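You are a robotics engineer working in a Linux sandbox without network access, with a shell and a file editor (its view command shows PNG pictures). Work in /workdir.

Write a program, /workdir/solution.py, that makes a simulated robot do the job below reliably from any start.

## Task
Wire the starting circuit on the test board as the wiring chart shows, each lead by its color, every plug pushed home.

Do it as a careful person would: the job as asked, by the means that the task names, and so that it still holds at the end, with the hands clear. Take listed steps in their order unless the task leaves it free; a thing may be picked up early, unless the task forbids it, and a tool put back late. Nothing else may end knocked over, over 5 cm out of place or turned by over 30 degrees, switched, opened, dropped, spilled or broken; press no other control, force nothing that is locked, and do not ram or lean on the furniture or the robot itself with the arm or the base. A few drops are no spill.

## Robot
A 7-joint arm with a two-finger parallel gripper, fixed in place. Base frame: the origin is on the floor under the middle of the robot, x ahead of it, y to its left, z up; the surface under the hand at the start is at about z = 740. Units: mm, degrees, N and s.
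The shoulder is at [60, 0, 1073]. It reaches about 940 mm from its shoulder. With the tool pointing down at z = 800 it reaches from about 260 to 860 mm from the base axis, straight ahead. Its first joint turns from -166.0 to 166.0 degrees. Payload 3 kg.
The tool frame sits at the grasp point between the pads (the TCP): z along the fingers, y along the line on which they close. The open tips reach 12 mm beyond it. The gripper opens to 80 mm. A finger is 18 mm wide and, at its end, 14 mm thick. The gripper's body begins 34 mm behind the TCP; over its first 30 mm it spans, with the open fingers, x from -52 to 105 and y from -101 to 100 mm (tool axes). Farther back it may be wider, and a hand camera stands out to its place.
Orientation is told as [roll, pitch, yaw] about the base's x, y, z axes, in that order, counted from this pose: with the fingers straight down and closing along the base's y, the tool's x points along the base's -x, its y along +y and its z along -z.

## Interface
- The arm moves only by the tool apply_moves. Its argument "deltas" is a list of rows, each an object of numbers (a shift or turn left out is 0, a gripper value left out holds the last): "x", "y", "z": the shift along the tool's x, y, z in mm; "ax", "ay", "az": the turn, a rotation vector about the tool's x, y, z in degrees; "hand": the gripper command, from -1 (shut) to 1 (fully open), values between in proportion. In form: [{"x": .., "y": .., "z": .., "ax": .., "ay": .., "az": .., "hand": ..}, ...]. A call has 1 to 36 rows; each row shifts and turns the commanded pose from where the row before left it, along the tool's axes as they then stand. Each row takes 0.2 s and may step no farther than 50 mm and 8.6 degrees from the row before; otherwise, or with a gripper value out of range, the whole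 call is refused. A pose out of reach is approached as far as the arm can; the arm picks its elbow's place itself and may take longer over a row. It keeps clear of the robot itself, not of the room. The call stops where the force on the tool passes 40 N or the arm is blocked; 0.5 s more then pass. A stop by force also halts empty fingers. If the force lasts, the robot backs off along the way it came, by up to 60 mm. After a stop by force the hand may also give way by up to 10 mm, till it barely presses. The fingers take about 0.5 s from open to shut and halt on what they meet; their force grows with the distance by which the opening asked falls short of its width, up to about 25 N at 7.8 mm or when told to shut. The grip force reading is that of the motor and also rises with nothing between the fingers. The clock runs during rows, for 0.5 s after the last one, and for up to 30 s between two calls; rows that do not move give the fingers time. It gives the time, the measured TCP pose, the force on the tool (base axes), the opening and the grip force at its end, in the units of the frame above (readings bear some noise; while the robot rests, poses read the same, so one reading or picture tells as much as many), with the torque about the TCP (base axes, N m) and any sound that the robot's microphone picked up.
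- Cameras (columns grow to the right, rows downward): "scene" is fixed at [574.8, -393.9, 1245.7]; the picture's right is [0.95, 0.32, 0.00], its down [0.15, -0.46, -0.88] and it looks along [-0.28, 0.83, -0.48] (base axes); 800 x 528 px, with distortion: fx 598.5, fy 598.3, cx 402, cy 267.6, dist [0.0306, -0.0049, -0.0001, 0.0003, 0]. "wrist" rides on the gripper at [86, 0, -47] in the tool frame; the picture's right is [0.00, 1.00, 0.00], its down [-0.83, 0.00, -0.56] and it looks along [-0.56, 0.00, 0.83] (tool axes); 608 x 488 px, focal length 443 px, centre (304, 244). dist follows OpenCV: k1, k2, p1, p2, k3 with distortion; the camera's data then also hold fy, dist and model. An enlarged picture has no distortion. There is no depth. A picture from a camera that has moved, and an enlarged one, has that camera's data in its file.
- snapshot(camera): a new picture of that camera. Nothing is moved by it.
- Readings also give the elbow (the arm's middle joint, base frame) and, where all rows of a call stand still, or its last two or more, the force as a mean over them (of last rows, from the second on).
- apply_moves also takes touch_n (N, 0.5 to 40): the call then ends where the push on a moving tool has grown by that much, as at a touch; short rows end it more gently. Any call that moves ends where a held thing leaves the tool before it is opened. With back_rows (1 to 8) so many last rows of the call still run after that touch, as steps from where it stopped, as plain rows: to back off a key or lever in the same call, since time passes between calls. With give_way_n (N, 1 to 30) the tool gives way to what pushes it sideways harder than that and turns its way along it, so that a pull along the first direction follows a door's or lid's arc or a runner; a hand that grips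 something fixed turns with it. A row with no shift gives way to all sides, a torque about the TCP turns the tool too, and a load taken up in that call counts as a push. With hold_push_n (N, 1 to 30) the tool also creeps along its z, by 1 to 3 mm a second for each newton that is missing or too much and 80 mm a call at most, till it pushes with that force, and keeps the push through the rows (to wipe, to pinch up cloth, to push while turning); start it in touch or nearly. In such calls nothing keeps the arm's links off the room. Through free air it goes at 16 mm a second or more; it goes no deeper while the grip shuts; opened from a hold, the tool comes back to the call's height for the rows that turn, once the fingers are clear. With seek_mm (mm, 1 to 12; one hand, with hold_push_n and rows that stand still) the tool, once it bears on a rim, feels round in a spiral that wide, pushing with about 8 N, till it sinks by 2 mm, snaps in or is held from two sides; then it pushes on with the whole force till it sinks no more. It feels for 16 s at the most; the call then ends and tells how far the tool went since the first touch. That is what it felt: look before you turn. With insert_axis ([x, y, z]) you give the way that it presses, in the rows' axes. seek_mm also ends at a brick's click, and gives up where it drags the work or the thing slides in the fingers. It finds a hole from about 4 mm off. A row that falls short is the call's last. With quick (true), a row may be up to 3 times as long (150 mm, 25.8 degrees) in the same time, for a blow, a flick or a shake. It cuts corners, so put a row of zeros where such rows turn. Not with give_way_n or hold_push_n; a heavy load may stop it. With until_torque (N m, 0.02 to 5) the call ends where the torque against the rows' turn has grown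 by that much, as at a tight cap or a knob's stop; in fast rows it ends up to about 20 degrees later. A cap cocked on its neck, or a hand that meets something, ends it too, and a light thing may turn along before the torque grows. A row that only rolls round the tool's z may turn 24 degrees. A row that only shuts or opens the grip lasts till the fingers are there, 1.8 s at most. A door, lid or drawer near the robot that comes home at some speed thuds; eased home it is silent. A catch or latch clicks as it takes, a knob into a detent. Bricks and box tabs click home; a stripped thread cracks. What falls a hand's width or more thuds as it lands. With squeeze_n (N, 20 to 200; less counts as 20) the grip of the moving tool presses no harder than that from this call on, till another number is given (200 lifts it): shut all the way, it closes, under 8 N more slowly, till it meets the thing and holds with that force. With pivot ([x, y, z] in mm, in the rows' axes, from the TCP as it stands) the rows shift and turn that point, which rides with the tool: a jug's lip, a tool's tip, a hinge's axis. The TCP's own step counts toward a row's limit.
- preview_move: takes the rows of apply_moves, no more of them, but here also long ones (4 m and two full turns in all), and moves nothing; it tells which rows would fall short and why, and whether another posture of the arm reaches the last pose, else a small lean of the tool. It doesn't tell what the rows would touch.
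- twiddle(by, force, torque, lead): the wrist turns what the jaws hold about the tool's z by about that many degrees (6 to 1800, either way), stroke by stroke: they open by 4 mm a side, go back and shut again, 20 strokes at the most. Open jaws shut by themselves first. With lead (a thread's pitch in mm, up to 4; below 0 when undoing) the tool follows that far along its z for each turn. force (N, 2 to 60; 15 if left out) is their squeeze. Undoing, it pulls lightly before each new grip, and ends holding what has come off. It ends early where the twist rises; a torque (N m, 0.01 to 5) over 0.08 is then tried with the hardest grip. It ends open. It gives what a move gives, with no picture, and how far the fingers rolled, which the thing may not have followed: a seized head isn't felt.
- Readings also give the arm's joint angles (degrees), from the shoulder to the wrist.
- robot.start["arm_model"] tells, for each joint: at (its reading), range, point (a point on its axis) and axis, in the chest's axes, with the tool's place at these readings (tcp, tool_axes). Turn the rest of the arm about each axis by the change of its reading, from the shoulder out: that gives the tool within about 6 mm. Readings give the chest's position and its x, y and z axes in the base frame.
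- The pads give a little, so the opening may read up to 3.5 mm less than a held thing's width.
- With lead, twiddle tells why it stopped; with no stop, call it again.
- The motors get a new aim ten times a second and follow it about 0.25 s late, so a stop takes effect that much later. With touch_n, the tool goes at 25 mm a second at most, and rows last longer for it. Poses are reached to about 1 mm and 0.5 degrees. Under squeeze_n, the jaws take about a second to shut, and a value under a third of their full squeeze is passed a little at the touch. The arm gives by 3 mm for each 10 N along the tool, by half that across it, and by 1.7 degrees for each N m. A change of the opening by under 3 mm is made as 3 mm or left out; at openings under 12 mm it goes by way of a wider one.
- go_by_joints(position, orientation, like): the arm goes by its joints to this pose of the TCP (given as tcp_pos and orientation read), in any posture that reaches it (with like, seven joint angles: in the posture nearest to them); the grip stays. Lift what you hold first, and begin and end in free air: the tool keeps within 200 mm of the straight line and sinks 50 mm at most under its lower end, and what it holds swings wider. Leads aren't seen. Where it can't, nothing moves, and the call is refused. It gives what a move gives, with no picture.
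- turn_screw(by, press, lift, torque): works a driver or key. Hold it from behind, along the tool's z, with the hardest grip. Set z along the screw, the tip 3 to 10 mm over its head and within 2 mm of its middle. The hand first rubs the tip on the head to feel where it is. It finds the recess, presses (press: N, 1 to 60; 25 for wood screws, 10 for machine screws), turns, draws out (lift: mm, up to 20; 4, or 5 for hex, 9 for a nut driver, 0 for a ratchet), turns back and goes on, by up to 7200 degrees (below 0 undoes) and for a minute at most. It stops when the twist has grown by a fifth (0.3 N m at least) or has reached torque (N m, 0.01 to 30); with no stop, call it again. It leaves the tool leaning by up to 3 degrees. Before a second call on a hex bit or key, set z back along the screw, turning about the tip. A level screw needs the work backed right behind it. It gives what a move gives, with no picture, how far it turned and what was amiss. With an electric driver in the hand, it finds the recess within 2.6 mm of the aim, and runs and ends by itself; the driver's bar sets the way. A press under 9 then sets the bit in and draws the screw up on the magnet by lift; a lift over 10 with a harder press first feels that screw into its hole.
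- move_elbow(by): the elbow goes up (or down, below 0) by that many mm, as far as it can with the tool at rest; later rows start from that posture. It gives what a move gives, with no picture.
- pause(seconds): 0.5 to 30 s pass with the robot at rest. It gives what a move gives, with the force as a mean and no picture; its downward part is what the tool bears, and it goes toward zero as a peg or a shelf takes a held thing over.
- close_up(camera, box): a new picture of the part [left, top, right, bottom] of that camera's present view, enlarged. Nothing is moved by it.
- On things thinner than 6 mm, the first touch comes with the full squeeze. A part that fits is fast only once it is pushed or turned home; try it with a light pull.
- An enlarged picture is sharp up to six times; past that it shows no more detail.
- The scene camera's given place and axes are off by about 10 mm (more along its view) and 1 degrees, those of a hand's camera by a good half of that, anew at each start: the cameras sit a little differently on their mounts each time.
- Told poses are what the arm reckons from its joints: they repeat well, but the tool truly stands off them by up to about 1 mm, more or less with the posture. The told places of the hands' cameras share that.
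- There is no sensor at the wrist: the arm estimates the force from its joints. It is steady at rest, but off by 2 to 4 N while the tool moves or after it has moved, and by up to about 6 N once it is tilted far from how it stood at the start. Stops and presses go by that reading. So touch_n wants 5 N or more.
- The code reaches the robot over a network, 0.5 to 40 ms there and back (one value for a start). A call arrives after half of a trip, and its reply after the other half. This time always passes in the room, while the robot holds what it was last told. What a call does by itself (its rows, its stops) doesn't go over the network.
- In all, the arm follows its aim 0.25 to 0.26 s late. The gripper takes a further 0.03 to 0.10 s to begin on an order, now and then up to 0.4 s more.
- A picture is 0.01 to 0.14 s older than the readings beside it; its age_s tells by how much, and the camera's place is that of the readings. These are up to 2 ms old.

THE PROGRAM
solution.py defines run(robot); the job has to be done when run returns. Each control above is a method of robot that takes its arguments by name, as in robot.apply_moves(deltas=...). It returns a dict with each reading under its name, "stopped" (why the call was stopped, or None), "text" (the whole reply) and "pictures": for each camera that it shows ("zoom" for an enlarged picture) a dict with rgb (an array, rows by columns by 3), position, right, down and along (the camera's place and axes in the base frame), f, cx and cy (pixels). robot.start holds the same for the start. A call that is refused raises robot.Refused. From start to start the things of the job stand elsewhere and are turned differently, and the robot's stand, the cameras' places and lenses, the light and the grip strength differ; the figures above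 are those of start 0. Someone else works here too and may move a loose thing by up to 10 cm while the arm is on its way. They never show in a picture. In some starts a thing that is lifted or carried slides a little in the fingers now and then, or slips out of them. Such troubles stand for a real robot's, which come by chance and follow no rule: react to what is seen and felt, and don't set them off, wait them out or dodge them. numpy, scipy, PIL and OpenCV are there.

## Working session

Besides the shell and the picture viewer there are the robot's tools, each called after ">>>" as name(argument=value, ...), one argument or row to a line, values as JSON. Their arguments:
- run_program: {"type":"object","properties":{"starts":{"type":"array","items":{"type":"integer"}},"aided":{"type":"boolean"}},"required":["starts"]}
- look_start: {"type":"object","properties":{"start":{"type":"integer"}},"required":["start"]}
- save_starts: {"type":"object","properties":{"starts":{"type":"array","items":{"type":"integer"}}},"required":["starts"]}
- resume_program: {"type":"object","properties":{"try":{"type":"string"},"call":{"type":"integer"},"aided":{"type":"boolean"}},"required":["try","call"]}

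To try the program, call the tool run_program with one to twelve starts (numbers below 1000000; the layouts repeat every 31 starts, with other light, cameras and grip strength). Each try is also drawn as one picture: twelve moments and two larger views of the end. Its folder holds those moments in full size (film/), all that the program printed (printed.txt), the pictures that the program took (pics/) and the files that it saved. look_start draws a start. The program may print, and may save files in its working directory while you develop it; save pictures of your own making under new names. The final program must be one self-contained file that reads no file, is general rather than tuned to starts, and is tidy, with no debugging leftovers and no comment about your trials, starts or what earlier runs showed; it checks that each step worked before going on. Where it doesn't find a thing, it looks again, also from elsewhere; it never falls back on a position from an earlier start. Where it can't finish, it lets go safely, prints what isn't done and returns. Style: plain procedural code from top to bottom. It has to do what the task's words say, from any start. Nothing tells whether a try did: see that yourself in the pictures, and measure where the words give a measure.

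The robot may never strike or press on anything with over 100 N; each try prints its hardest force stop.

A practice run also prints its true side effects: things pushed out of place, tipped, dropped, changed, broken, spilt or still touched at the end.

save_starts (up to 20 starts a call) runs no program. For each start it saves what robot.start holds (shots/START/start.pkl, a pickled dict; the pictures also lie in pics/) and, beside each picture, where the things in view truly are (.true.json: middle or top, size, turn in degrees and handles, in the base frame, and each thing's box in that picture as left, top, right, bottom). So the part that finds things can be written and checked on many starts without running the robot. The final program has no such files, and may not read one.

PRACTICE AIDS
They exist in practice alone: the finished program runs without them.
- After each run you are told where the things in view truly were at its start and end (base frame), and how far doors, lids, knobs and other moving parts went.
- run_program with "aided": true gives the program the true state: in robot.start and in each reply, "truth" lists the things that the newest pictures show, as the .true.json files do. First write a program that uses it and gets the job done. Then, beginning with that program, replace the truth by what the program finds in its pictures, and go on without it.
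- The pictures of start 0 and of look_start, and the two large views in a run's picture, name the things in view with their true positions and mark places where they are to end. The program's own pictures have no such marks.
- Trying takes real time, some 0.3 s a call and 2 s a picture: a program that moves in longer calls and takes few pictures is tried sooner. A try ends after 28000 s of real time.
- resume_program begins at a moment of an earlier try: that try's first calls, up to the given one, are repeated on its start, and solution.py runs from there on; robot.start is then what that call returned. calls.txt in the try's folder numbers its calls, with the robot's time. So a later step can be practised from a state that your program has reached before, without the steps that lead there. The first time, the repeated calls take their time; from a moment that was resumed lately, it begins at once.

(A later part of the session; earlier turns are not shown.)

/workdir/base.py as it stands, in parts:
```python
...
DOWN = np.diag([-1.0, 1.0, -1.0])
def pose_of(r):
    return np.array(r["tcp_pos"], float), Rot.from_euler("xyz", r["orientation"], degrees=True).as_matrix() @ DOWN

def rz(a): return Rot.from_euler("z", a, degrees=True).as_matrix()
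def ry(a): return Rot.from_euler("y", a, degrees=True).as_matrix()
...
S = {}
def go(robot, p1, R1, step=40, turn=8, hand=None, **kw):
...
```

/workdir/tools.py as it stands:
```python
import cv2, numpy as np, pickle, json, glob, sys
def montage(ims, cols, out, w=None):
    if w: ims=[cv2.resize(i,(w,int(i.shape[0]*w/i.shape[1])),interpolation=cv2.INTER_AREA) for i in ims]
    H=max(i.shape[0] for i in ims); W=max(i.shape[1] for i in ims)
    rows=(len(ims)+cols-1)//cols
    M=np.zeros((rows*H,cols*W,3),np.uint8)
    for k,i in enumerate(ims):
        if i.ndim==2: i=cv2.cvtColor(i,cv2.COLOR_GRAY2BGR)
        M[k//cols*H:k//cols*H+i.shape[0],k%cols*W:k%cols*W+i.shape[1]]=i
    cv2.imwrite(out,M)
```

>>> run_program(
  starts=[0],
  aided=true,
)

```text
start 0: the program ran to its end; ended at 18 s after 16 calls; force stops 0; side effects: none; picture: runs/003_start0/film.png
truly, at the start (base frame, mm): red jumper lead middle [216.0, 677.0, 743.0]; red bullet plug middle [90.0, 661.0, 746.0], turned -73.0 degrees; red bullet plug middle [103.0, 619.0, 746.0], turned -73.0 degrees; white jumper lead middle [599.0, 184.0, 743.0]; white bullet plug middle [499.0, 105.0, 746.0], turned -42.0 degrees; white bullet plug middle [532.0, 76.0, 746.0], turned -42.0 degrees; yellow jumper lead middle [178.0, 534.0, 743.0]; yellow bullet plug middle [61.0, 489.0, 746.0], turned -63.0 degrees; yellow bullet plug middle [81.0, 450.0, 746.0], turned -63.0 degrees; green jumper lead middle [90.0, 575.0, 743.0]; green bullet plug middle [-38.0, 577.0, 746.0], turned -81.0 degrees; green bullet plug middle [-31.0, 534.0, 746.0], turned -81.0 degrees; black jumper lead middle [534.0, 309.0, 743.0]; black bullet plug middle [447.0, 214.0, 746.0], turned -28.0 degrees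; black bullet plug middle [486.0, 193.0, 746.0], turned -28.0 degrees; wiring chart middle [547.0, 558.0, 873.0], turned -43.0 degrees
truly, at the end (base frame, mm): red jumper lead middle [216.0, 677.0, 743.0]; white jumper lead middle [599.0, 184.0, 743.0]; white bullet plug middle [499.0, 105.0, 746.0], turned -42.0 degrees; white bullet plug middle [532.0, 76.0, 746.0], turned -42.0 degrees; yellow jumper lead middle [178.0, 534.0, 743.0]; green jumper lead middle [90.0, 575.0, 743.0]; black jumper lead middle [534.0, 309.0, 743.0]; black bullet plug middle [447.0, 214.0, 746.0], turned -28.0 degrees; black bullet plug middle [486.0, 193.0, 746.0], turned -28.0 degrees; wiring chart middle [547.0, 558.0, 873.0], turned -43.0 degrees
1 err [ 0.4  0.2 -0.2] [ 0.1  0.1 -0.2] None [-1.2, 0.3, -1.6] 80.1 [49.6, 16.3, 1.7, 91.6, 2.2, 106.0, 4.5]
[]
0.41702771186828613 ['stopped', 'text', 'taken', 'truth', 'pictures']
go n=4 wall=0.3 t=3.5 err [ 0.3 -0.2  0.4] [-0.   0.1 -0.1] None [-1.1, 0.8, 1.3] 80.1 [48.9, 22.9, 2.6, 103.0, 1.7, 88.1, 4.1]
[]
0.40184545516967773 ['stopped', 'text', 'taken', 'truth', 'pictures']
go n=3 wall=0.3 t=4.8 err [-1.3 -1.  -0.4] [ 0.1  0.1 -0.1] None [-0.5, -0.1, -0.5] 80.1 [55.3, 27.6, 3.7, 102.2, 5.1, 83.6, 10.0]
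[]
0.3361818790435791 ['stopped', 'text', 'taken', 'truth', 'pictures']
go n=5 wall=0.3 t=6.3 err [1.  0.4 0.7] [-0.2  0.1  0.4] None [-1.4, 1.8, -0.8] 80.1 [45.7, 26.1, -1.8, 104.4, -1.3, 83.7, -3.0]
[]
0.5806074142456055 ['stopped', 'text', 'taken', 'truth', 'pictures']
go n=5 wall=0.3 t=7.9 err [-0.2 -0.1 -0.8] [ 0.1 -0.2 -0.3] None [2.6, 0.8, -0.6] 80.1 [50.0, -11.9, 3.8, 152.6, 1.0, 39.1, 6.2]
[]
0.408036470413208 ['stopped', 'text', 'taken', 'truth', 'pictures']
go n=12 wall=0.5 t=10.8 err [0.1 0.5 0.7] [0.1 0.1 0.6] None [-0.3, 0.3, -1.4] 80.1 [51.3, -2.7, -5.8, 141.8, -0.2, 40.9, -91.9]
[]
0.38196659088134766 ['stopped', 'text', 'taken', 'truth', 'pictures']
go n=23 wall=1.3 t=17.6 err [1.  1.1 0.1] [-0.1 -0.1 -0.3] None [1.5, 0.4, -0.7] 80.1 [154.5, -77.0, -82.0, 132.7, -75.1, 87.0, -208.9]
[]
0.6487851142883301 ['stopped', 'text', 'taken', 'truth', 'pictures']
t: 17.6
tcp_pos: [302.4, 416.7, 948.9]
orientation: [0.0, -0.1, -43.3]
force: [1.5, 0.4, -0.7]
moment: [0.01, 0.09, -0.07]
grip_width: 80.1
grip_force: 0.0
joint angles: [154.5, -77.0, -82.0, 132.7, -75.1, 87.0, -208.9]
elbow: [371.0, -57.1, 1155.1]
joints allow a turn about the tool's z of: [360.0, 0.0]
chest position: [0.1, 0.1, 1073.1]
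chest axes: [[1.0, 0.0, -0.0001], [0.0, 1.0, -0.0001], [0.0001, 0.0001, 1.0]]
3.04 times; it has an f, cx and cy of its own {'position': array([240.8, 475.9, 995.2]), 'right': array([6.874e-01, 7.263e-01, 4.000e-04]), 'down': array([ 0.5993, -0.5675,  0.5645]), 'along': array([ 0.4101, -0.3878, -0.8255]), 'f': 1347.8, 'cx': 316.2, 'cy': 286.6, 'age_s': 0.122, 'rgb': (488, 608, 3)}
1.76 times; it has an f, cx and cy of its own {'position': array([ 574.8, -393.9, 1245.7]), 'right': array([0.947 , 0.3211, 0.    ]), 'down': array([ 0.155 , -0.4571, -0.8758]), 'along': array([-0.2813,  0.8294, -0.4826]), 'f': 1052.6, 'cx': 316.1, 'cy': 467.7, 'age_s': 0.135, 'rgb': (525, 800, 3)}
/workdir/runs/003_start0 ['.link', 'solution.py', 'printed.txt', 'pics'] True
```

```bash
cd /workdir; ls runs/003_start0 runs/003_start0/*/; cat runs/003_start0/calls.txt | cut -c1-200; cat runs/003_start0/printed.txt | cut -c1-200 | head -4; python3 -c "
from tools import *
fs=sorted(glob.glob('runs/003_start0/pics/*wrist.png'))
print(fs)
montage([cv2.imread(f) for f in fs[-7:-1]],3,'tmp/m1.png')
"
```

```text
runs/003_start0:
calls.txt
film
film.png
pics
printed.txt
solution.py

runs/003_start0/film/:
00_0s.png
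01_0s.png
02_6s.png
03_6s.png
04_6s.png
05_6s.png
06_18s.png
07_18s.png
08_18s.png
09_18s.png
10_18s.png
11_18s.png

runs/003_start0/pics/:
000_scene.json
000_scene.png
000_wrist.json
000_wrist.png
002_wrist.json
002_wrist.png
004_wrist.json
004_wrist.png
006_wrist.json
006_wrist.png
009_wrist.json
009_wrist.png
011_wrist.json
011_wrist.png
013_wrist.json
013_wrist.png
016_wrist.json
016_wrist.png
017_zoom.json
017_zoom.png
018_zoom.json
018_zoom.png
1 2.1 s apply_moves
2 2.2 s snapshot
3 3.5 s apply_moves
4 3.5 s snapshot
5 4.8 s apply_moves
6 4.8 s snapshot
7 6.3 s apply_moves
8 6.3 s snapshot
9 7.9 s apply_moves
10 7.9 s snapshot
11 10.8 s apply_moves
12 10.8 s snapshot
13 17.6 s apply_moves
14 17.6 s snapshot
15 17.6 s close_up
16 17.6 s close_up
[{'name': 'red jumper lead', 'centre': [216.0, 677.0, 743.0], 'corners': [[129.0, 627.0, 746.0], [299.0, 685.0, 742.0], [285.0, 718.0, 742.0], [116.0, 669.0, 746.0]], 'top_z': 746.0}, {'name': 'red bu
go n=8 wall=0.4 t=2.1 err [ 0.4  0.2 -0.2] [ 0.1  0.1 -0.2] None [-1.2, 0.3, -1.6] 80.1 [49.6, 16.3, 1.7, 91.6, 2.2, 106.0, 4.5]
[]
0.41702771186828613 ['stopped', 'text', 'taken', 'truth', 'pictures']
['runs/003_start0/pics/000_wrist.png', 'runs/003_start0/pics/002_wrist.png', 'runs/003_start0/pics/004_wrist.png', 'runs/003_start0/pics/006_wrist.png', 'runs/003_start0/pics/009_wrist.png', 'runs/003_start0/pics/011_wrist.png', 'runs/003_start0/pics/013_wrist.png', 'runs/003_start0/pics/016_wrist.png']
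```

View /workdir/tmp/m1.png

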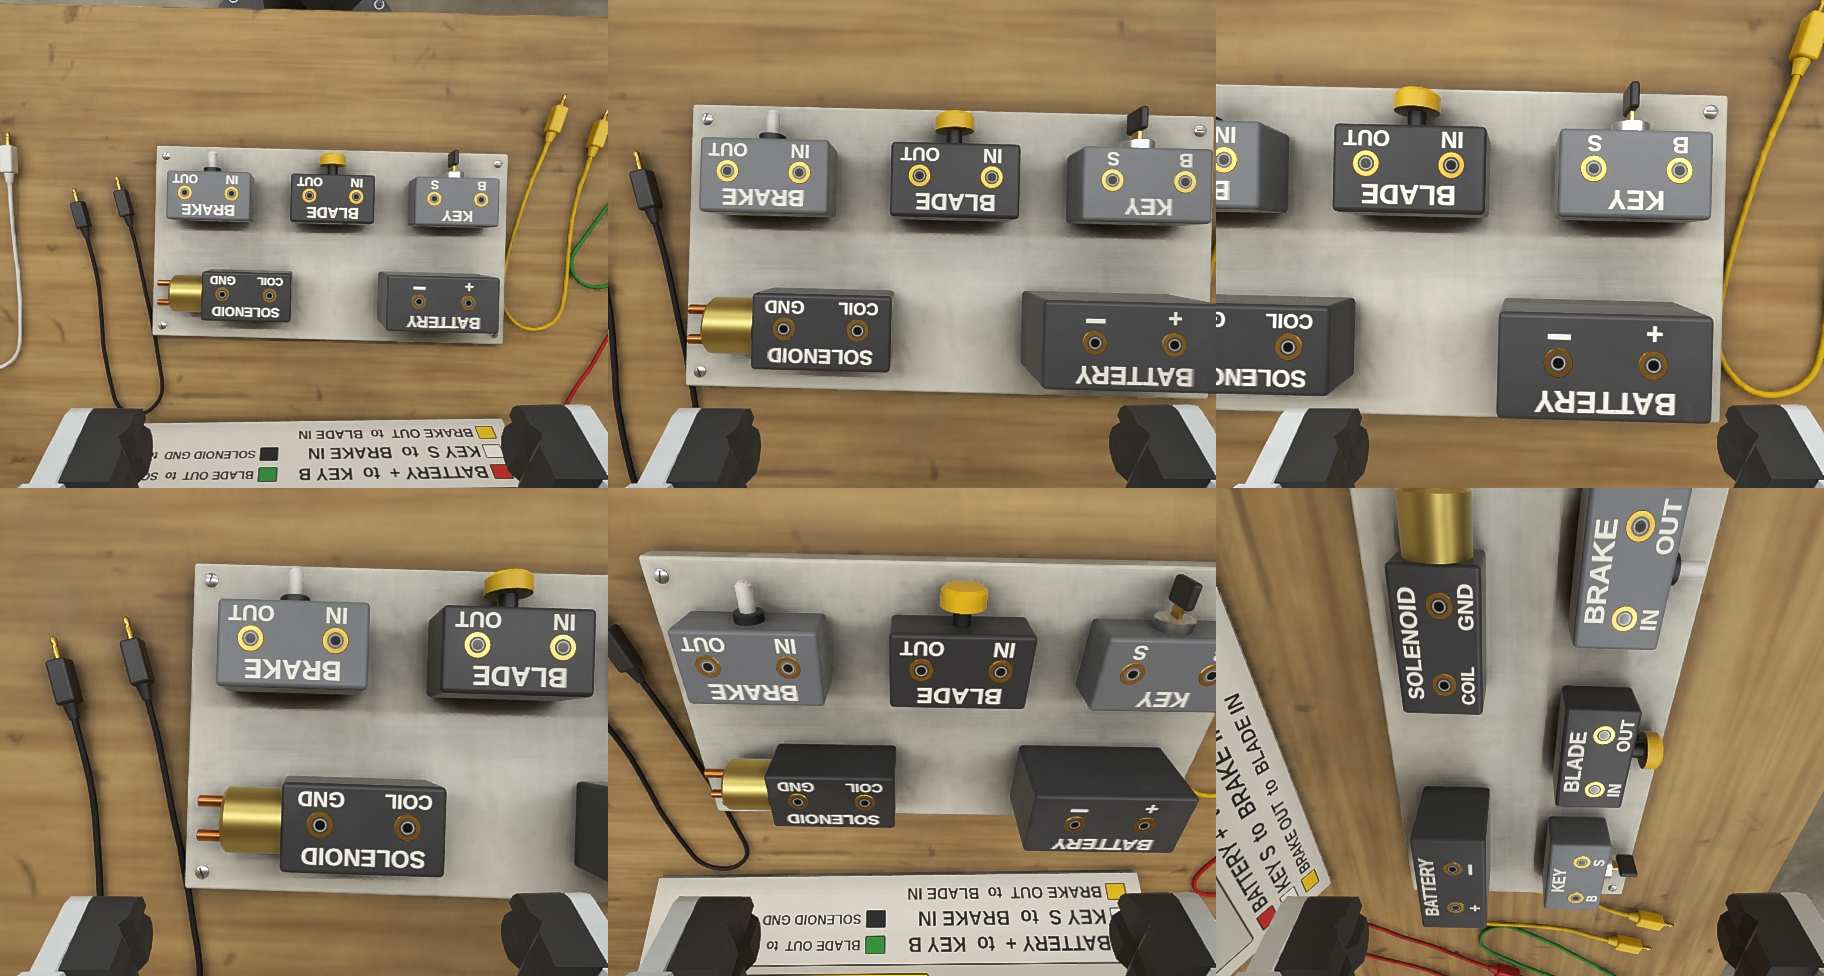

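```bash
cd /workdir; cat > exp.py <<'E'

def run(robot):
    S["r"] = robot.start
    sc = robot.start["pictures"]["scene"]
    y, z = sc["along"], sc["down"]
    R = np.column_stack([np.cross(y, z), y, z])
    R = Rot.from_matrix(R).as_matrix()
    p = sc["position"] + 560 * y + 60 * z
    go(robot, p, R, hand=-0.7)
    go(robot, p, R)
    robot.close_up(camera="scene", box=[200, 100, 600, 364])
    robot.close_up(camera="scene", box=[340, 270, 460, 350])
    robot.snapshot(camera="wrist")
    R2 = R @ rz(90)
    go(robot, p, R2)
    go(robot, p, R2)
    robot.close_up(camera="scene", box=[200, 100, 600, 364])
    robot.close_up(camera="scene", box=[340, 270, 460, 350])
    c = np.array([499., 105., 746.])
    for (h, yaw, tilt) in [(130,48,34),(130,-42,34),(150,-42,-10)]:
        R = rz(yaw) @ ry(tilt) @ DOWN
        look = R @ np.array([-0.56, 0, 0.83])
        cam = c - look * h
        r = go(robot, cam - R @ np.array([86, 0, -47]), R, hand=1)
        robot.close_up(camera="wrist", box=[184, 148, 424, 340])
E
cat base.py exp.py > solution.py
```

```text
(no output)
```

>>> run_program(
  starts=[0],
  aided=true,
)

```text
start 0: the program ran to its end; ended at 16 s after 15 calls; force stops 0; side effects: none; picture: runs/004_start0/film.png
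truly, at the start (base frame, mm): red jumper lead middle [216.0, 677.0, 743.0]; red bullet plug middle [90.0, 661.0, 746.0], turned -73.0 degrees; red bullet plug middle [103.0, 619.0, 746.0], turned -73.0 degrees; white jumper lead middle [599.0, 184.0, 743.0]; white bullet plug middle [499.0, 105.0, 746.0], turned -42.0 degrees; white bullet plug middle [532.0, 76.0, 746.0], turned -42.0 degrees; yellow jumper lead middle [178.0, 534.0, 743.0]; yellow bullet plug middle [61.0, 489.0, 746.0], turned -63.0 degrees; yellow bullet plug middle [81.0, 450.0, 746.0], turned -63.0 degrees; green jumper lead middle [90.0, 575.0, 743.0]; green bullet plug middle [-38.0, 577.0, 746.0], turned -81.0 degrees; green bullet plug middle [-31.0, 534.0, 746.0], turned -81.0 degrees; black jumper lead middle [534.0, 309.0, 743.0]; black bullet plug middle [447.0, 214.0, 746.0], turned -28.0 degrees; black bullet plug middle [486.0, 193.0, 746.0], turned -28.0 degrees; wiring chart middle [547.0, 558.0, 873.0], turned -43.0 degrees
truly, at the end (base frame, mm): white jumper lead middle [599.0, 184.0, 743.0]; white bullet plug middle [499.0, 105.0, 746.0], turned -42.0 degrees; white bullet plug middle [532.0, 76.0, 746.0], turned -42.0 degrees; yellow jumper lead middle [178.0, 534.0, 743.0]; yellow bullet plug middle [61.0, 489.0, 746.0], turned -63.0 degrees; yellow bullet plug middle [81.0, 450.0, 746.0], turned -63.0 degrees; green jumper lead middle [90.0, 575.0, 743.0]; green bullet plug middle [-38.0, 577.0, 746.0], turned -81.0 degrees; green bullet plug middle [-31.0, 534.0, 746.0], turned -81.0 degrees; black jumper lead middle [534.0, 309.0, 743.0]; black bullet plug middle [447.0, 214.0, 746.0], turned -28.0 degrees; black bullet plug middle [486.0, 193.0, 746.0], turned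 -28.0 degrees; wiring chart middle [547.0, 558.0, 873.0], turned -43.0 degrees
go n=10 wall=0.6 t=2.5 err [-1.  -0.4 -0.1] [0.2 0.  0.2] None [-0.1, 0.8, -0.8] 11.5 [24.1, -14.1, -9.5, 159.6, -48.5, 43.4, 34.8]
go n=1 wall=0.2 t=3.3 err [0.5 0.5 0.3] [0.1 0.  0.1] None [-0.6, 0.1, -0.7] 11.5 [24.1, -13.8, -9.5, 159.4, -48.4, 43.4, 34.9]
go n=12 wall=0.6 t=6.4 err [-0.2 -0.2 -0.1] [-0.2  0.  -0.3] None [-1.4, 1.2, -0.7] 11.5 [-8.5, -15.2, 24.3, 160.5, -38.7, 38.3, 118.4]
go n=1 wall=0.4 t=7.2 err [ 0.9 -0.  -0.2] [-0.3  0.  -0.1] None [-1.3, 0.3, -1.3] 11.5 [-8.4, -15.1, 24.2, 160.4, -38.9, 38.4, 118.4]
go n=17 wall=0.7 t=11.1 err [-0.7  0.6  1.5] [0.2 0.1 0. ] None [-0.9, 0.0, -1.6] 79.8 [-2.9, 36.9, 25.4, 113.3, -31.1, 69.2, -5.3]
go n=12 wall=0.5 t=14.1 err [ 0.2  0.  -0.7] [-0.3 -0.1  0.1] None [-0.2, 1.9, 0.8] 79.8 [-21.0, 32.5, 22.9, 122.3, 12.8, 53.4, 33.3]
go n=6 wall=0.4 t=15.9 err [-0.5 -0.1 -0.1] [0.1 0.  0. ] None [0.5, 0.0, -0.7] 79.8 [13.9, 12.5, -1.4, 149.2, -32.0, 14.6, 85.4]
```

```bash
cd /workdir; d=$(ls -d runs/* | tail -1); cat $d/printed.txt | cut -c1-200; python3 -c "
from tools import *
fs=sorted(glob.glob('$d/pics/*.png'))[2:]
print(fs)
for f in fs: print(open(f[:-3]+'json').read())
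montage([cv2.imread(fs[i]) for i in (0,1,3,4)],2,'tmp/m1.png')
montage([cv2.imread(fs[i]) for i in (2,5,6,7)],2,'tmp/m2.png')
"
```

```text
go n=10 wall=0.6 t=2.5 err [-1.  -0.4 -0.1] [0.2 0.  0.2] None [-0.1, 0.8, -0.8] 11.5 [24.1, -14.1, -9.5, 159.6, -48.5, 43.4, 34.8]
go n=1 wall=0.2 t=3.3 err [0.5 0.5 0.3] [0.1 0.  0.1] None [-0.6, 0.1, -0.7] 11.5 [24.1, -13.8, -9.5, 159.4, -48.4, 43.4, 34.9]
go n=12 wall=0.6 t=6.4 err [-0.2 -0.2 -0.1] [-0.2  0.  -0.3] None [-1.4, 1.2, -0.7] 11.5 [-8.5, -15.2, 24.3, 160.5, -38.7, 38.3, 118.4]
go n=1 wall=0.4 t=7.2 err [ 0.9 -0.  -0.2] [-0.3  0.  -0.1] None [-1.3, 0.3, -1.3] 11.5 [-8.4, -15.1, 24.2, 160.4, -38.9, 38.4, 118.4]
go n=17 wall=0.7 t=11.1 err [-0.7  0.6  1.5] [0.2 0.1 0. ] None [-0.9, 0.0, -1.6] 79.8 [-2.9, 36.9, 25.4, 113.3, -31.1, 69.2, -5.3]
go n=12 wall=0.5 t=14.1 err [ 0.2  0.  -0.7] [-0.3 -0.1  0.1] None [-0.2, 1.9, 0.8] 79.8 [-21.0, 32.5, 22.9, 122.3, 12.8, 53.4, 33.3]
go n=6 wall=0.4 t=15.9 err [-0.5 -0.1 -0.1] [0.1 0.  0. ] None [0.5, 0.0, -0.7] 79.8 [13.9, 12.5, -1.4, 149.2, -32.0, 14.6, 85.4]
['runs/004_start0/pics/003_zoom.png', 'runs/004_start0/pics/004_zoom.png', 'runs/004_start0/pics/005_wrist.png', 'runs/004_start0/pics/009_zoom.png', 'runs/004_start0/pics/010_zoom.png', 'runs/004_start0/pics/012_zoom.png', 'runs/004_start0/pics/015_zoom.png', 'runs/004_start0/pics/017_zoom.png']
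{"position": [574.8, -393.9, 1245.7], "right": [0.947, 0.3211, 0.0], "down": [0.155, -0.4571, -0.8758], "along": [-0.2813, 0.8294, -0.4826], "f": 1191.7, "cx": 404.0, "cy": 332.9, "age_s": 0.108}
{"position": [574.8, -393.9, 1245.7], "right": [0.947, 0.3211, 0.0], "down": [0.155, -0.4571, -0.8758], "along": [-0.2813, 0.8294, -0.4826], "f": 3925.5, "cx": 413.0, "cy": -15.6, "age_s": 0.128}
{"position": [338.9, 37.4, 963.9], "right": [-0.2803, 0.8306, -0.4812], "down": [0.6951, 0.5214, 0.495], "along": [0.6619, -0.1957, -0.7235], "f": 443.4, "cx": 304.0, "cy": 244.0, "age_s": 0.108}
{"position": [574.8, -393.9, 1245.7], "right": [0.947, 0.3211, 0.0], "down": [0.155, -0.4571, -0.8758], "along": [-0.2813, 0.8294, -0.4826], "f": 1191.7, "cx": 404.0, "cy": 332.9, "age_s": 0.104}
{"position": [574.8, -393.9, 1245.7], "right": [0.947, 0.3211, 0.0], "down": [0.155, -0.4571, -0.8758], "along": [-0.2813, 0.8294, -0.4826], "f": 3925.5, "cx": 413.0, "cy": -15.6, "age_s": 0.124}
{"position": [499.0, 105.4, 876.8], "right": [-0.7432, 0.6691, 0.0034], "down": [0.6691, 0.7432, 0.0062], "along": [0.0015, 0.0069, -1.0], "f": 1123.2, "cx": 304.0, "cy": 244.0, "age_s": 0.119}
{"position": [499.7, 105.1, 874.9], "right": [0.6687, 0.7436, -0.0014], "down": [0.7435, -0.6687, 0.0088], "along": [0.0057, -0.007, -1.0], "f": 1123.2, "cx": 304.0, "cy": 244.0, "age_s": 0.13}
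{"position": [421.7, 174.6, 853.6], "right": [0.6694, 0.7429, 0.0022], "down": [0.5321, -0.4815, 0.6964], "along": [0.5185, -0.4651, -0.7176], "f": 1123.2, "cx": 304.0, "cy": 244.0, "age_s": 0.106}
```

View /workdir/tmp/m1.png

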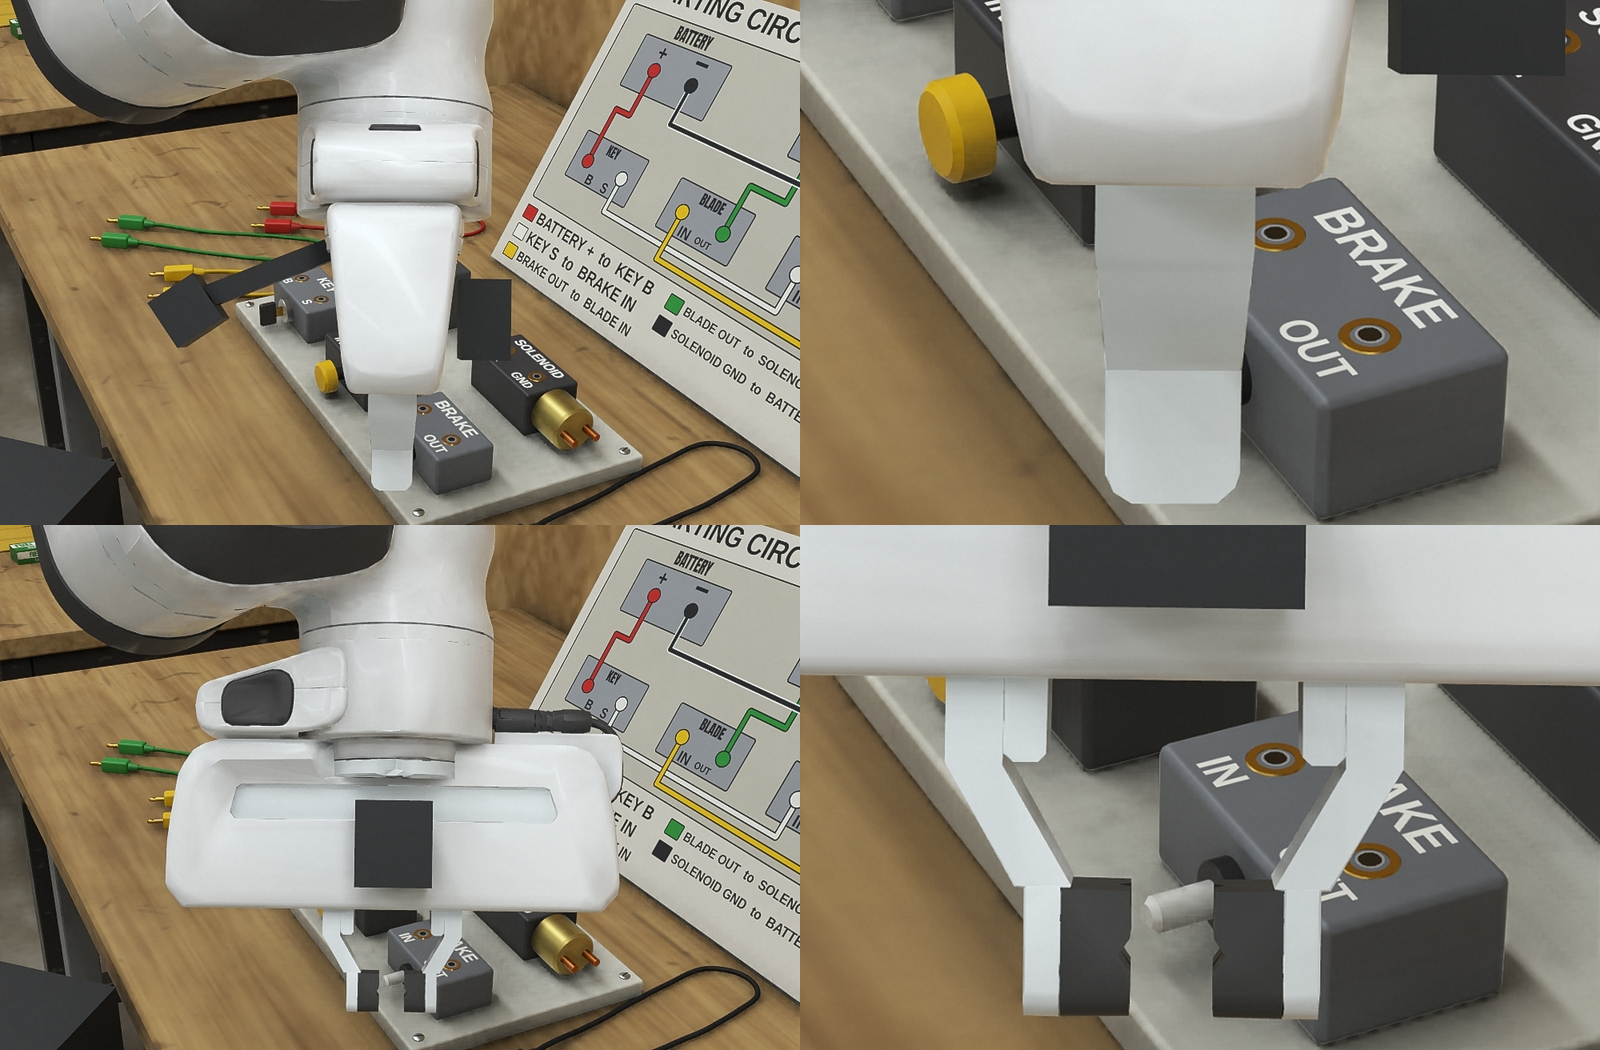

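View /workdir/tmp/m2.png

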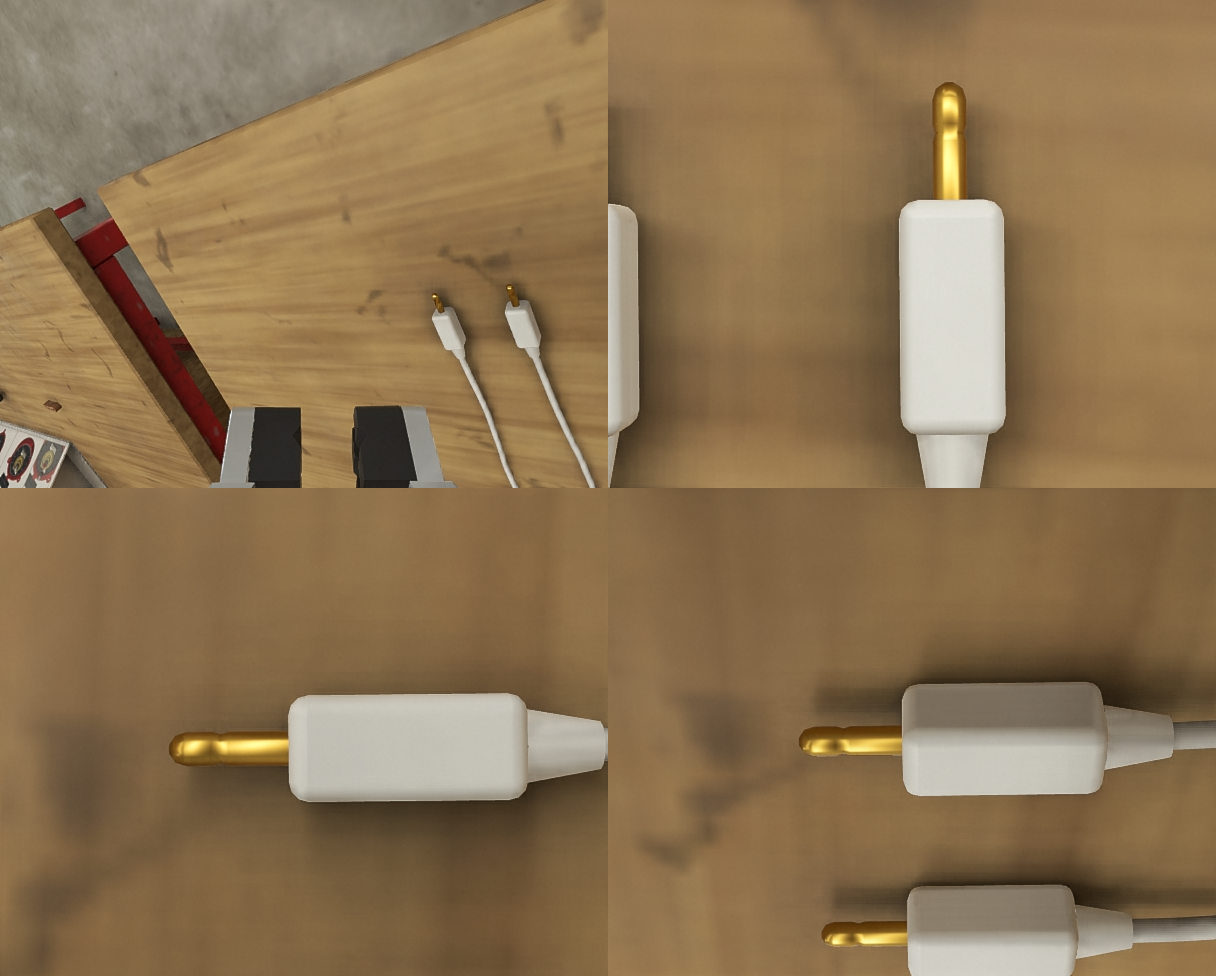

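```bash
cd /workdir; cat > ba0.py <<'E'
from tools import *
from scipy.optimize import least_squares
from scipy.spatial.transform import Rotation as Rot
print(set((pickle.load(open(f'shots/{i}/start.pkl','rb'))['pictures']['wrist']['f'], 'dist' in pickle.load(open(f'shots/{i}/start.pkl','rb'))['pictures']['wrist']) for i in range(34)))
obs={'002':((0,0),dict(BO=(184,192),BI=(231,193),LO=(309,195),LI=(356,197),KS=(434,199),KB=(481,200),G=(222,294),C=(269,295),M=(419,301),P=(468,302),c1=(157,146),c2=(507,155),c3=(502,344),c4=(153,334),s1=(166,156),s2=(498,163),s4=(162,325))),
'004':((608,0),dict(BO=(727,171),BI=(799,172),LO=(919,175),LI=(991,177),KS=(1112,180),KB=(1185,182),G=(783,328),C=(857,330),M=(1094,342),P=(1174,344),s1=(707,119),s2=(1200,130),s4=(700,371),c1=(694,105),c4=(686,384))),
'006':((1216,0),dict(BI=(1224,160),LO=(1365,162),LI=(1451,165),KS=(1593,168),KB=(1679,170),C=(1288,346),M=(1557,362),P=(1653,365),s2=(1710,111),c2=(1727,96),c3=(1719,421))),
'009':((0,488),dict(BO=(250,638),BI=(335,640),LO=(477,644),LI=(563,647),G=(319,825),C=(407,827),s1=(211,580),s4=(202,872),c1=(195,563),c4=(186,887))),
'011':((608,488),dict(BO=(707,666),BI=(788,668),LO=(920,670),LI=(1000,671),KS=(1132,674),G=(797,801),C=(864,802),M=(1074,824),P=(1144,825),s1=(661,576))),
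'013':((1216,488),dict(BO=(1640,526),BI=(1624,618),LO=(1603,735),LI=(1594,789),KS=(1581,862),KB=(1575,897),G=(1438,606),C=(1443,685),M=(1452,868),P=(1455,907),s2=(1612,888)))}
names=sorted({k for o in obs.values() for k in o[1]})
cams={k:json.load(open(f'runs/003_start0/pics/{k}_wrist.json')) for k in obs}
def res(x):
    out=[]
    for k,(off,o) in obs.items():
        c=cams[k];R=np.array([c['right'],c['down'],c['along']]).T
        p=np.array(c['position'])+R@x[:3];R=R@Rot.from_rotvec(x[3:6],degrees=True).as_matrix()
        for n,uv in o.items():
            q=R.T@(x[6:].reshape(-1,3)[names.index(n)]-p)
            out+=[c['f']*q[0]/q[2]+c['cx']-(uv[0]-off[0]+.5),c['f']*q[1]/q[2]+c['cy']-(uv[1]-off[1]+.5)]
    return np.r_[out,x[:3]/5,x[3:6]/.6]
x=np.r_[np.zeros(6),np.tile([345,375,780.],len(names))]
s=least_squares(res,x);print(s.x[:6],np.std(s.fun))
P=dict(zip(names,s.x[6:].reshape(-1,3)))
u=P['BO']-P['KB'];a=np.arctan2(u[1],u[0]);print(np.degrees(a))
o=(P['c1']+P['c2']+P['c3']+P['c4'])/4;print(o);o[2]=740
R=Rot.from_euler('z',a).as_matrix()
for n in names:print(n,np.round(R.T@(P[n]-o),1))
print('chart',R.T@(np.array([547,558,873])-o))
E
python3 ba0.py
```

```text
{(443.4, False)}
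[-3.77489773 -2.92400064 -1.03986807  0.03543734 -0.35742248  0.41343848] 1.1239940421110792
-45.014703213164545
[332.75506419 389.78174509 751.70822639]
BI [ 91.7 -44.5  42.2]
BO [133.9 -44.3  42.3]
C [54.6 45.6 48.2]
G [96.8 45.9 48.2]
KB [-133.   -44.3   42. ]
KS [-90.7 -44.3  42.1]
LI [-20.6 -44.6  41.9]
LO [ 21.7 -44.6  42.4]
M [-73.8  45.7  64. ]
P [-116.1   45.6   64.1]
c1 [170.8 -92.    9.7]
c2 [-166.5  -90.7   17.1]
c3 [-172.8   92.4    4.3]
c4 [168.4  90.2  15.7]
s1 [160.8 -81.9  12.2]
s2 [-159.3  -82.5   13.3]
s4 [159.9  81.7  15.1]
chart [ 32.47637635 270.45065869 133.        ]
```

```bash
cd /workdir
cat >> base.py <<'E'

def unit(a): return np.array([np.cos(np.radians(a)), np.sin(np.radians(a)), 0.0])
UP = np.array([0, 0, 1.0])
def pick_R(a, t):
    d = unit(a); t = np.radians(t)
    z = np.sin(t) * d - np.cos(t) * UP; x = np.cos(t) * d + np.sin(t) * UP
    return np.column_stack([x, np.cross(z, x), z])
def put_R(a, t): return pick_R(a, t - 90)
def zoom_scene(robot, p, half=60):
    c = robot.start["pictures"]["scene"] if "scene" in robot.start["pictures"] else S["scene"]
    q = np.array([c["right"], c["down"], c["along"]]) @ (np.array(p) - c["position"])
    u, v = c["f"] * q[:2] / q[2] + [c["cx"], c["cy"]]
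    return robot.close_up(camera="scene", box=[int(max(0,u - half * 1.5)), int(max(0,v - half)), int(min(800,u + half * 1.5)), int(min(528,v + half))])
def plugs(r, col):
    return [(t["centre"], t.get("yaw"), t.get("tilt")) for t in r["truth"] if t["name"] == col + " bullet plug"]
E
cat > exp.py <<'E'

def run(robot):
    S["r"] = robot.start
    B = lambda u, v, z: np.array([332.8, 389.8, 740]) + rz(-45) @ np.array([u, v, z])
    t = 48
    a = -132
    c = np.array([499., 105., 746.]) - 10 * unit(a)
    R = pick_R(a, t)
    g = c + 7 * UP - 3 * R[:, 2]
    go(robot, g + 100 * UP, R, hand=-0.2)
    robot.snapshot(camera="wrist")
    go(robot, g + 10 * UP, R)
    go(robot, g - 10 * UP, R, step=2, touch_n=6)
    print(S["r"]["text"])
    p, _ = pose_of(S["r"])
    zoom_scene(robot, p)
    go(robot, p + 1.5 * UP, R)
    robot.snapshot(camera="wrist")
    S["r"] = robot.apply_moves(deltas=[{"hand": -1}]); print(S["r"]["text"])
    gp, gR = pose_of(S["r"])
    tip = gR.T @ (np.array([499., 105., 746.]) + 20.5 * unit(a) - gp); print("tip in tool", tip)
    tip[1] = 0
    go(robot, gp + 130 * UP, R)
    robot.snapshot(camera="wrist"); robot.snapshot(camera="scene")
    R = put_R(-135, t)
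    s = B(-91, -44, 42)
    go(robot, B(133, -150, 170), R)
    robot.snapshot(camera="wrist"); robot.snapshot(camera="scene")
    go(robot, s + 80 * UP - R @ tip, R)
    robot.snapshot(camera="wrist"); robot.snapshot(camera="scene")
    go(robot, s + 25 * UP - R @ tip, R)
    robot.snapshot(camera="wrist")
    go(robot, s + 4 * UP - R @ tip, R)
    robot.snapshot(camera="wrist"); zoom_scene(robot, s, 40)
    go(robot, s - 20 * UP - R @ tip, R, step=2, touch_n=20)
    print(S["r"]["text"])
    robot.snapshot(camera="wrist"); zoom_scene(robot, s, 40)
    print(plugs(robot.snapshot(camera="scene"), "white"))
E
cat base.py exp.py > solution.py
cat > last.py <<'E'
from tools import *
d=sorted(glob.glob('runs/*'),key=lambda s:int(s.split('/')[1].split('_')[0]))[-1]
fs=sorted(glob.glob(d+'/pics/*.png'))[2:]
a=sys.argv[1:]
if len(a)>2: fs=eval('fs'+a[2]) if a[2].startswith('[') and ':' in a[2] else [fs[i] for i in eval(a[2])]
print(d,[f.split('/')[-1][:-4] for f in fs])
montage([cv2.imread(f) for f in fs],int(a[0]),'tmp/m1.png',w=int(a[1]))
E
```

```text
(no output)
```

>>> run_program(
  starts=[0],
  aided=true,
)

```text
start 0: the program ran to its end; ended at 32 s after 27 calls; force stops 0; side effects: sc white lead is still touched; picture: runs/005_start0/film.png
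truly, at the start (base frame, mm): red jumper lead middle [216.0, 677.0, 743.0]; red bullet plug middle [90.0, 661.0, 746.0], turned -73.0 degrees; red bullet plug middle [103.0, 619.0, 746.0], turned -73.0 degrees; white jumper lead middle [599.0, 184.0, 743.0]; white bullet plug middle [499.0, 105.0, 746.0], turned -42.0 degrees; white bullet plug middle [532.0, 76.0, 746.0], turned -42.0 degrees; yellow jumper lead middle [178.0, 534.0, 743.0]; yellow bullet plug middle [61.0, 489.0, 746.0], turned -63.0 degrees; yellow bullet plug middle [81.0, 450.0, 746.0], turned -63.0 degrees; green jumper lead middle [90.0, 575.0, 743.0]; green bullet plug middle [-38.0, 577.0, 746.0], turned -81.0 degrees; green bullet plug middle [-31.0, 534.0, 746.0], turned -81.0 degrees; black jumper lead middle [534.0, 309.0, 743.0]; black bullet plug middle [447.0, 214.0, 746.0], turned -28.0 degrees; black bullet plug middle [486.0, 193.0, 746.0], turned -28.0 degrees; wiring chart middle [547.0, 558.0, 873.0], turned -43.0 degrees
truly, at the end (base frame, mm): red jumper lead middle [216.0, 677.0, 743.0]; red bullet plug middle [103.0, 619.0, 746.0], turned -73.0 degrees; white jumper lead middle [370.0, 324.0, 840.0]; white bullet plug middle [271.0, 340.0, 886.0], turned -45.0 degrees; white bullet plug middle [444.0, 173.0, 748.0], turned 99.0 degrees; yellow jumper lead middle [178.0, 534.0, 743.0]; yellow bullet plug middle [61.0, 489.0, 746.0], turned -63.0 degrees; yellow bullet plug middle [81.0, 450.0, 746.0], turned -63.0 degrees; green jumper lead middle [90.0, 575.0, 743.0]; green bullet plug middle [-38.0, 577.0, 746.0], turned -81.0 degrees; green bullet plug middle [-31.0, 534.0, 746.0], turned -81.0 degrees; black jumper lead middle [534.0, 309.0, 743.0]; black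 bullet plug middle [447.0, 214.0, 746.0], turned -28.0 degrees; black bullet plug middle [486.0, 193.0, 746.0], turned -28.0 degrees; wiring chart middle [547.0, 558.0, 873.0], turned -43.0 degrees
13]
grip_width: 31.4
grip_force: 0.0
joint angles: [32.7, 43.3, -11.3, 108.1, -12.1, 73.8, -18.5]
elbow: [300.9, 135.0, 1247.9]
joints allow a turn about the tool's z of: [180.0, -220.0]
chest position: [-0.0, 0.0, 1073.1]
chest axes: [[1.0, 0.0, 0.0], [0.0, 1.0, 0.0], [0.0, 0.0, 1.0]]
stopped in row 8: the force on the tool changed by as much as was asked; the commanded pose now lies on the row's line, as far along as the tool got
go n=1 wall=0.2 t=6.8 err [ 0.2 -0.5 -0.7] [ 0.1  0.1 -0.1] None [-0.6, 0.0, 0.1] 31.6 [32.6, 43.1, -11.3, 108.2, -12.2, 73.8, -18.6]
t: 7.7
tcp_pos: [508.0, 114.4, 755.6]
orientation: [0.3, 48.0, 48.3]
force: [-1.5, 1.3, 0.0]
mean force: [-1.54, 1.13, 0.08]
moment: [0.06, -0.18, 0.11]
grip_width: 11.5
grip_force: 25.0
joint angles: [32.7, 43.1, -11.3, 108.2, -12.3, 73.7, -18.6]
elbow: [300.0, 134.9, 1248.0]
joints allow a turn about the tool's z of: [180.0, -220.0]
chest position: [-0.0, 0.0, 1073.1]
chest axes: [[1.0, 0.0, 0.0], [0.0, 1.0, 0.0], [0.0, 0.0, 1.0]]
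tip in tool [15.28515851  0.40990232 31.32543885]
go n=4 wall=0.7 t=9.0 err [-1.5 -0.5  1. ] [ 0.1 -0.1  0.1] None [-0.3, 1.1, -1.6] 11.5 [33.7, 26.9, -12.2, 112.0, -14.6, 85.5, -20.4]
go n=12 wall=2.8 t=13.6 err [ 0.1  0.5 -1.8] [-0.1 -0.1 -0.1] None [1.9, 0.9, -1.0] 11.5 [7.8, -27.5, 43.6, 172.3, 140.7, 18.6, -127.4]
go n=7 wall=1.0 t=15.2 err [ 34.4 -84.5   5.1] [-0.  0. -0.] None [1.3, 0.2, -0.6] 11.5 [-11.5, -26.8, 85.9, 154.5, 163.1, 8.7, -124.8]
go n=3 wall=0.5 t=15.9 err [ 34.2 -83.5  58.9] [ 0.  -0.1 -0.1] None [0.8, 0.3, -0.3] 11.5 [-12.1, -27.0, 86.7, 154.3, 163.4, 8.8, -124.8]
go n=4 wall=0.3 t=16.7 err [ 34.2 -83.6  79.9] [ 0.  -0.1 -0.1] None [0.8, 0.4, -0.3] 11.5 [-12.1, -27.0, 86.7, 154.3, 163.4, 8.8, -124.8]
go n=69 wall=2.3 t=24.5 err [ 33.8 -82.5 103.7] [ 0.  -0.1 -0.1] None [0.3, 0.4, -0.7] 11.5 [-12.3, -27.0, 86.9, 154.2, 163.4, 8.7, -124.7]
go n=69 wall=2.2 t=31.6 err [ 33.8 -82.5 103.7] [ 0.  -0.1 -0.1] None [0.2, 0.4, -0.8] 11.5 [-12.3, -27.0, 86.9, 154.2, 163.4, 8.7, -124.7]
t: 31.6
tcp_pos: [264.4, 333.7, 899.2]
orientation: [-0.1, -42.1, 45.0]
force: [0.2, 0.4, -0.8]
moment: [-0.09, 0.07, -0.13]
grip_width: 11.5
grip_force: 25.2
joint angles: [-12.3, -27.0, 86.9, 154.2, 163.4, 8.7, -124.7]
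elbow: [-59.2, 110.0, 1357.0]
joints allow a turn about the tool's z of: [240.0, 0.0]
chest position: [-0.0, 0.0, 1073.1]
chest axes: [[1.0, 0.0, 0.0], [0.0, 1.0, 0.0], [0.0, 0.0, 1.0]]
[([271.0, 340.0, 886.0], -45.0, 4), ([444.0, 173.0, 748.0], 99.0, 71)]
```

```bash
cd /workdir; python3 last.py 4 480; d=$(ls -d runs/* | tail -1); grep -v -E "^(chest|elbow|joint)" $d/printed.txt | cut -c1-200 | head -40
```

```text
runs/005_start0 ['002_wrist', '006_zoom', '008_wrist', '011_wrist', '012_scene', '014_wrist', '015_scene', '017_wrist', '018_scene', '020_wrist', '022_wrist', '023_zoom', '028_wrist', '029_zoom', '030_scene']
go n=10 wall=0.5 t=2.8 err [-0.3 -1.   0.4] [-0.1  0.   0.1] None [-0.1, -0.1, -1.3] 31.6 [33.3, 30.6, -11.8, 111.6, -14.3, 82.6, -19.8]
go n=3 wall=0.2 t=3.9 err [-0.3  0.8  0.4] [-0.2  0.   0.1] None [-1.1, 1.4, 0.6] 31.6 [33.1, 41.9, -11.6, 108.8, -12.5, 74.5, -18.5]
go n=11 wall=0.5 t=6.0 err [0.6 0.9 9.9] [ 0.1  0.1 -0.2] stopped in row 8: the force on the tool changed by as much as was asked; the commanded pose now lies on the row's line, as far along as the to
t: 6.0
tcp_pos: [507.8, 115.0, 754.9]
orientation: [0.2, 48.0, 47.9]
force: [-1.3, 0.2, 2.0]
moment: [0.19, -0.27, 0.13]
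grip_width: 31.4
grip_force: 0.0
stopped in row 8: the force on the tool changed by as much as was asked; the commanded pose now lies on the row's line, as far along as the tool got
go n=1 wall=0.2 t=6.8 err [ 0.2 -0.5 -0.7] [ 0.1  0.1 -0.1] None [-0.6, 0.0, 0.1] 31.6 [32.6, 43.1, -11.3, 108.2, -12.2, 73.8, -18.6]
t: 7.7
tcp_pos: [508.0, 114.4, 755.6]
orientation: [0.3, 48.0, 48.3]
force: [-1.5, 1.3, 0.0]
mean force: [-1.54, 1.13, 0.08]
moment: [0.06, -0.18, 0.11]
grip_width: 11.5
grip_force: 25.0
tip in tool [15.28515851  0.40990232 31.32543885]
go n=4 wall=0.7 t=9.0 err [-1.5 -0.5  1. ] [ 0.1 -0.1  0.1] None [-0.3, 1.1, -1.6] 11.5 [33.7, 26.9, -12.2, 112.0, -14.6, 85.5, -20.4]
go n=12 wall=2.8 t=13.6 err [ 0.1  0.5 -1.8] [-0.1 -0.1 -0.1] None [1.9, 0.9, -1.0] 11.5 [7.8, -27.5, 43.6, 172.3, 140.7, 18.6, -127.4]
go n=7 wall=1.0 t=15.2 err [ 34.4 -84.5   5.1] [-0.  0. -0.] None [1.3, 0.2, -0.6] 11.5 [-11.5, -26.8, 85.9, 154.5, 163.1, 8.7, -124.8]
go n=3 wall=0.5 t=15.9 err [ 34.2 -83.5  58.9] [ 0.  -0.1 -0.1] None [0.8, 0.3, -0.3] 11.5 [-12.1, -27.0, 86.7, 154.3, 163.4, 8.8, -124.8]
go n=4 wall=0.3 t=16.7 err [ 34.2 -83.6  79.9] [ 0.  -0.1 -0.1] None [0.8, 0.4, -0.3] 11.5 [-12.1, -27.0, 86.7, 154.3, 163.4, 8.8, -124.8]
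go n=69 wall=2.3 t=24.5 err [ 33.8 -82.5 103.7] [ 0.  -0.1 -0.1] None [0.3, 0.4, -0.7] 11.5 [-12.3, -27.0, 86.9, 154.2, 163.4, 8.7, -124.7]
go n=69 wall=2.2 t=31.6 err [ 33.8 -82.5 103.7] [ 0.  -0.1 -0.1] None [0.2, 0.4, -0.8] 11.5 [-12.3, -27.0, 86.9, 154.2, 163.4, 8.7, -124.7]
t: 31.6
tcp_pos: [264.4, 333.7, 899.2]
orientation: [-0.1, -42.1, 45.0]
force: [0.2, 0.4, -0.8]
moment: [-0.09, 0.07, -0.13]
grip_width: 11.5
grip_force: 25.2
[([271.0, 340.0, 886.0], -45.0, 4), ([444.0, 173.0, 748.0], 99.0, 71)]
```

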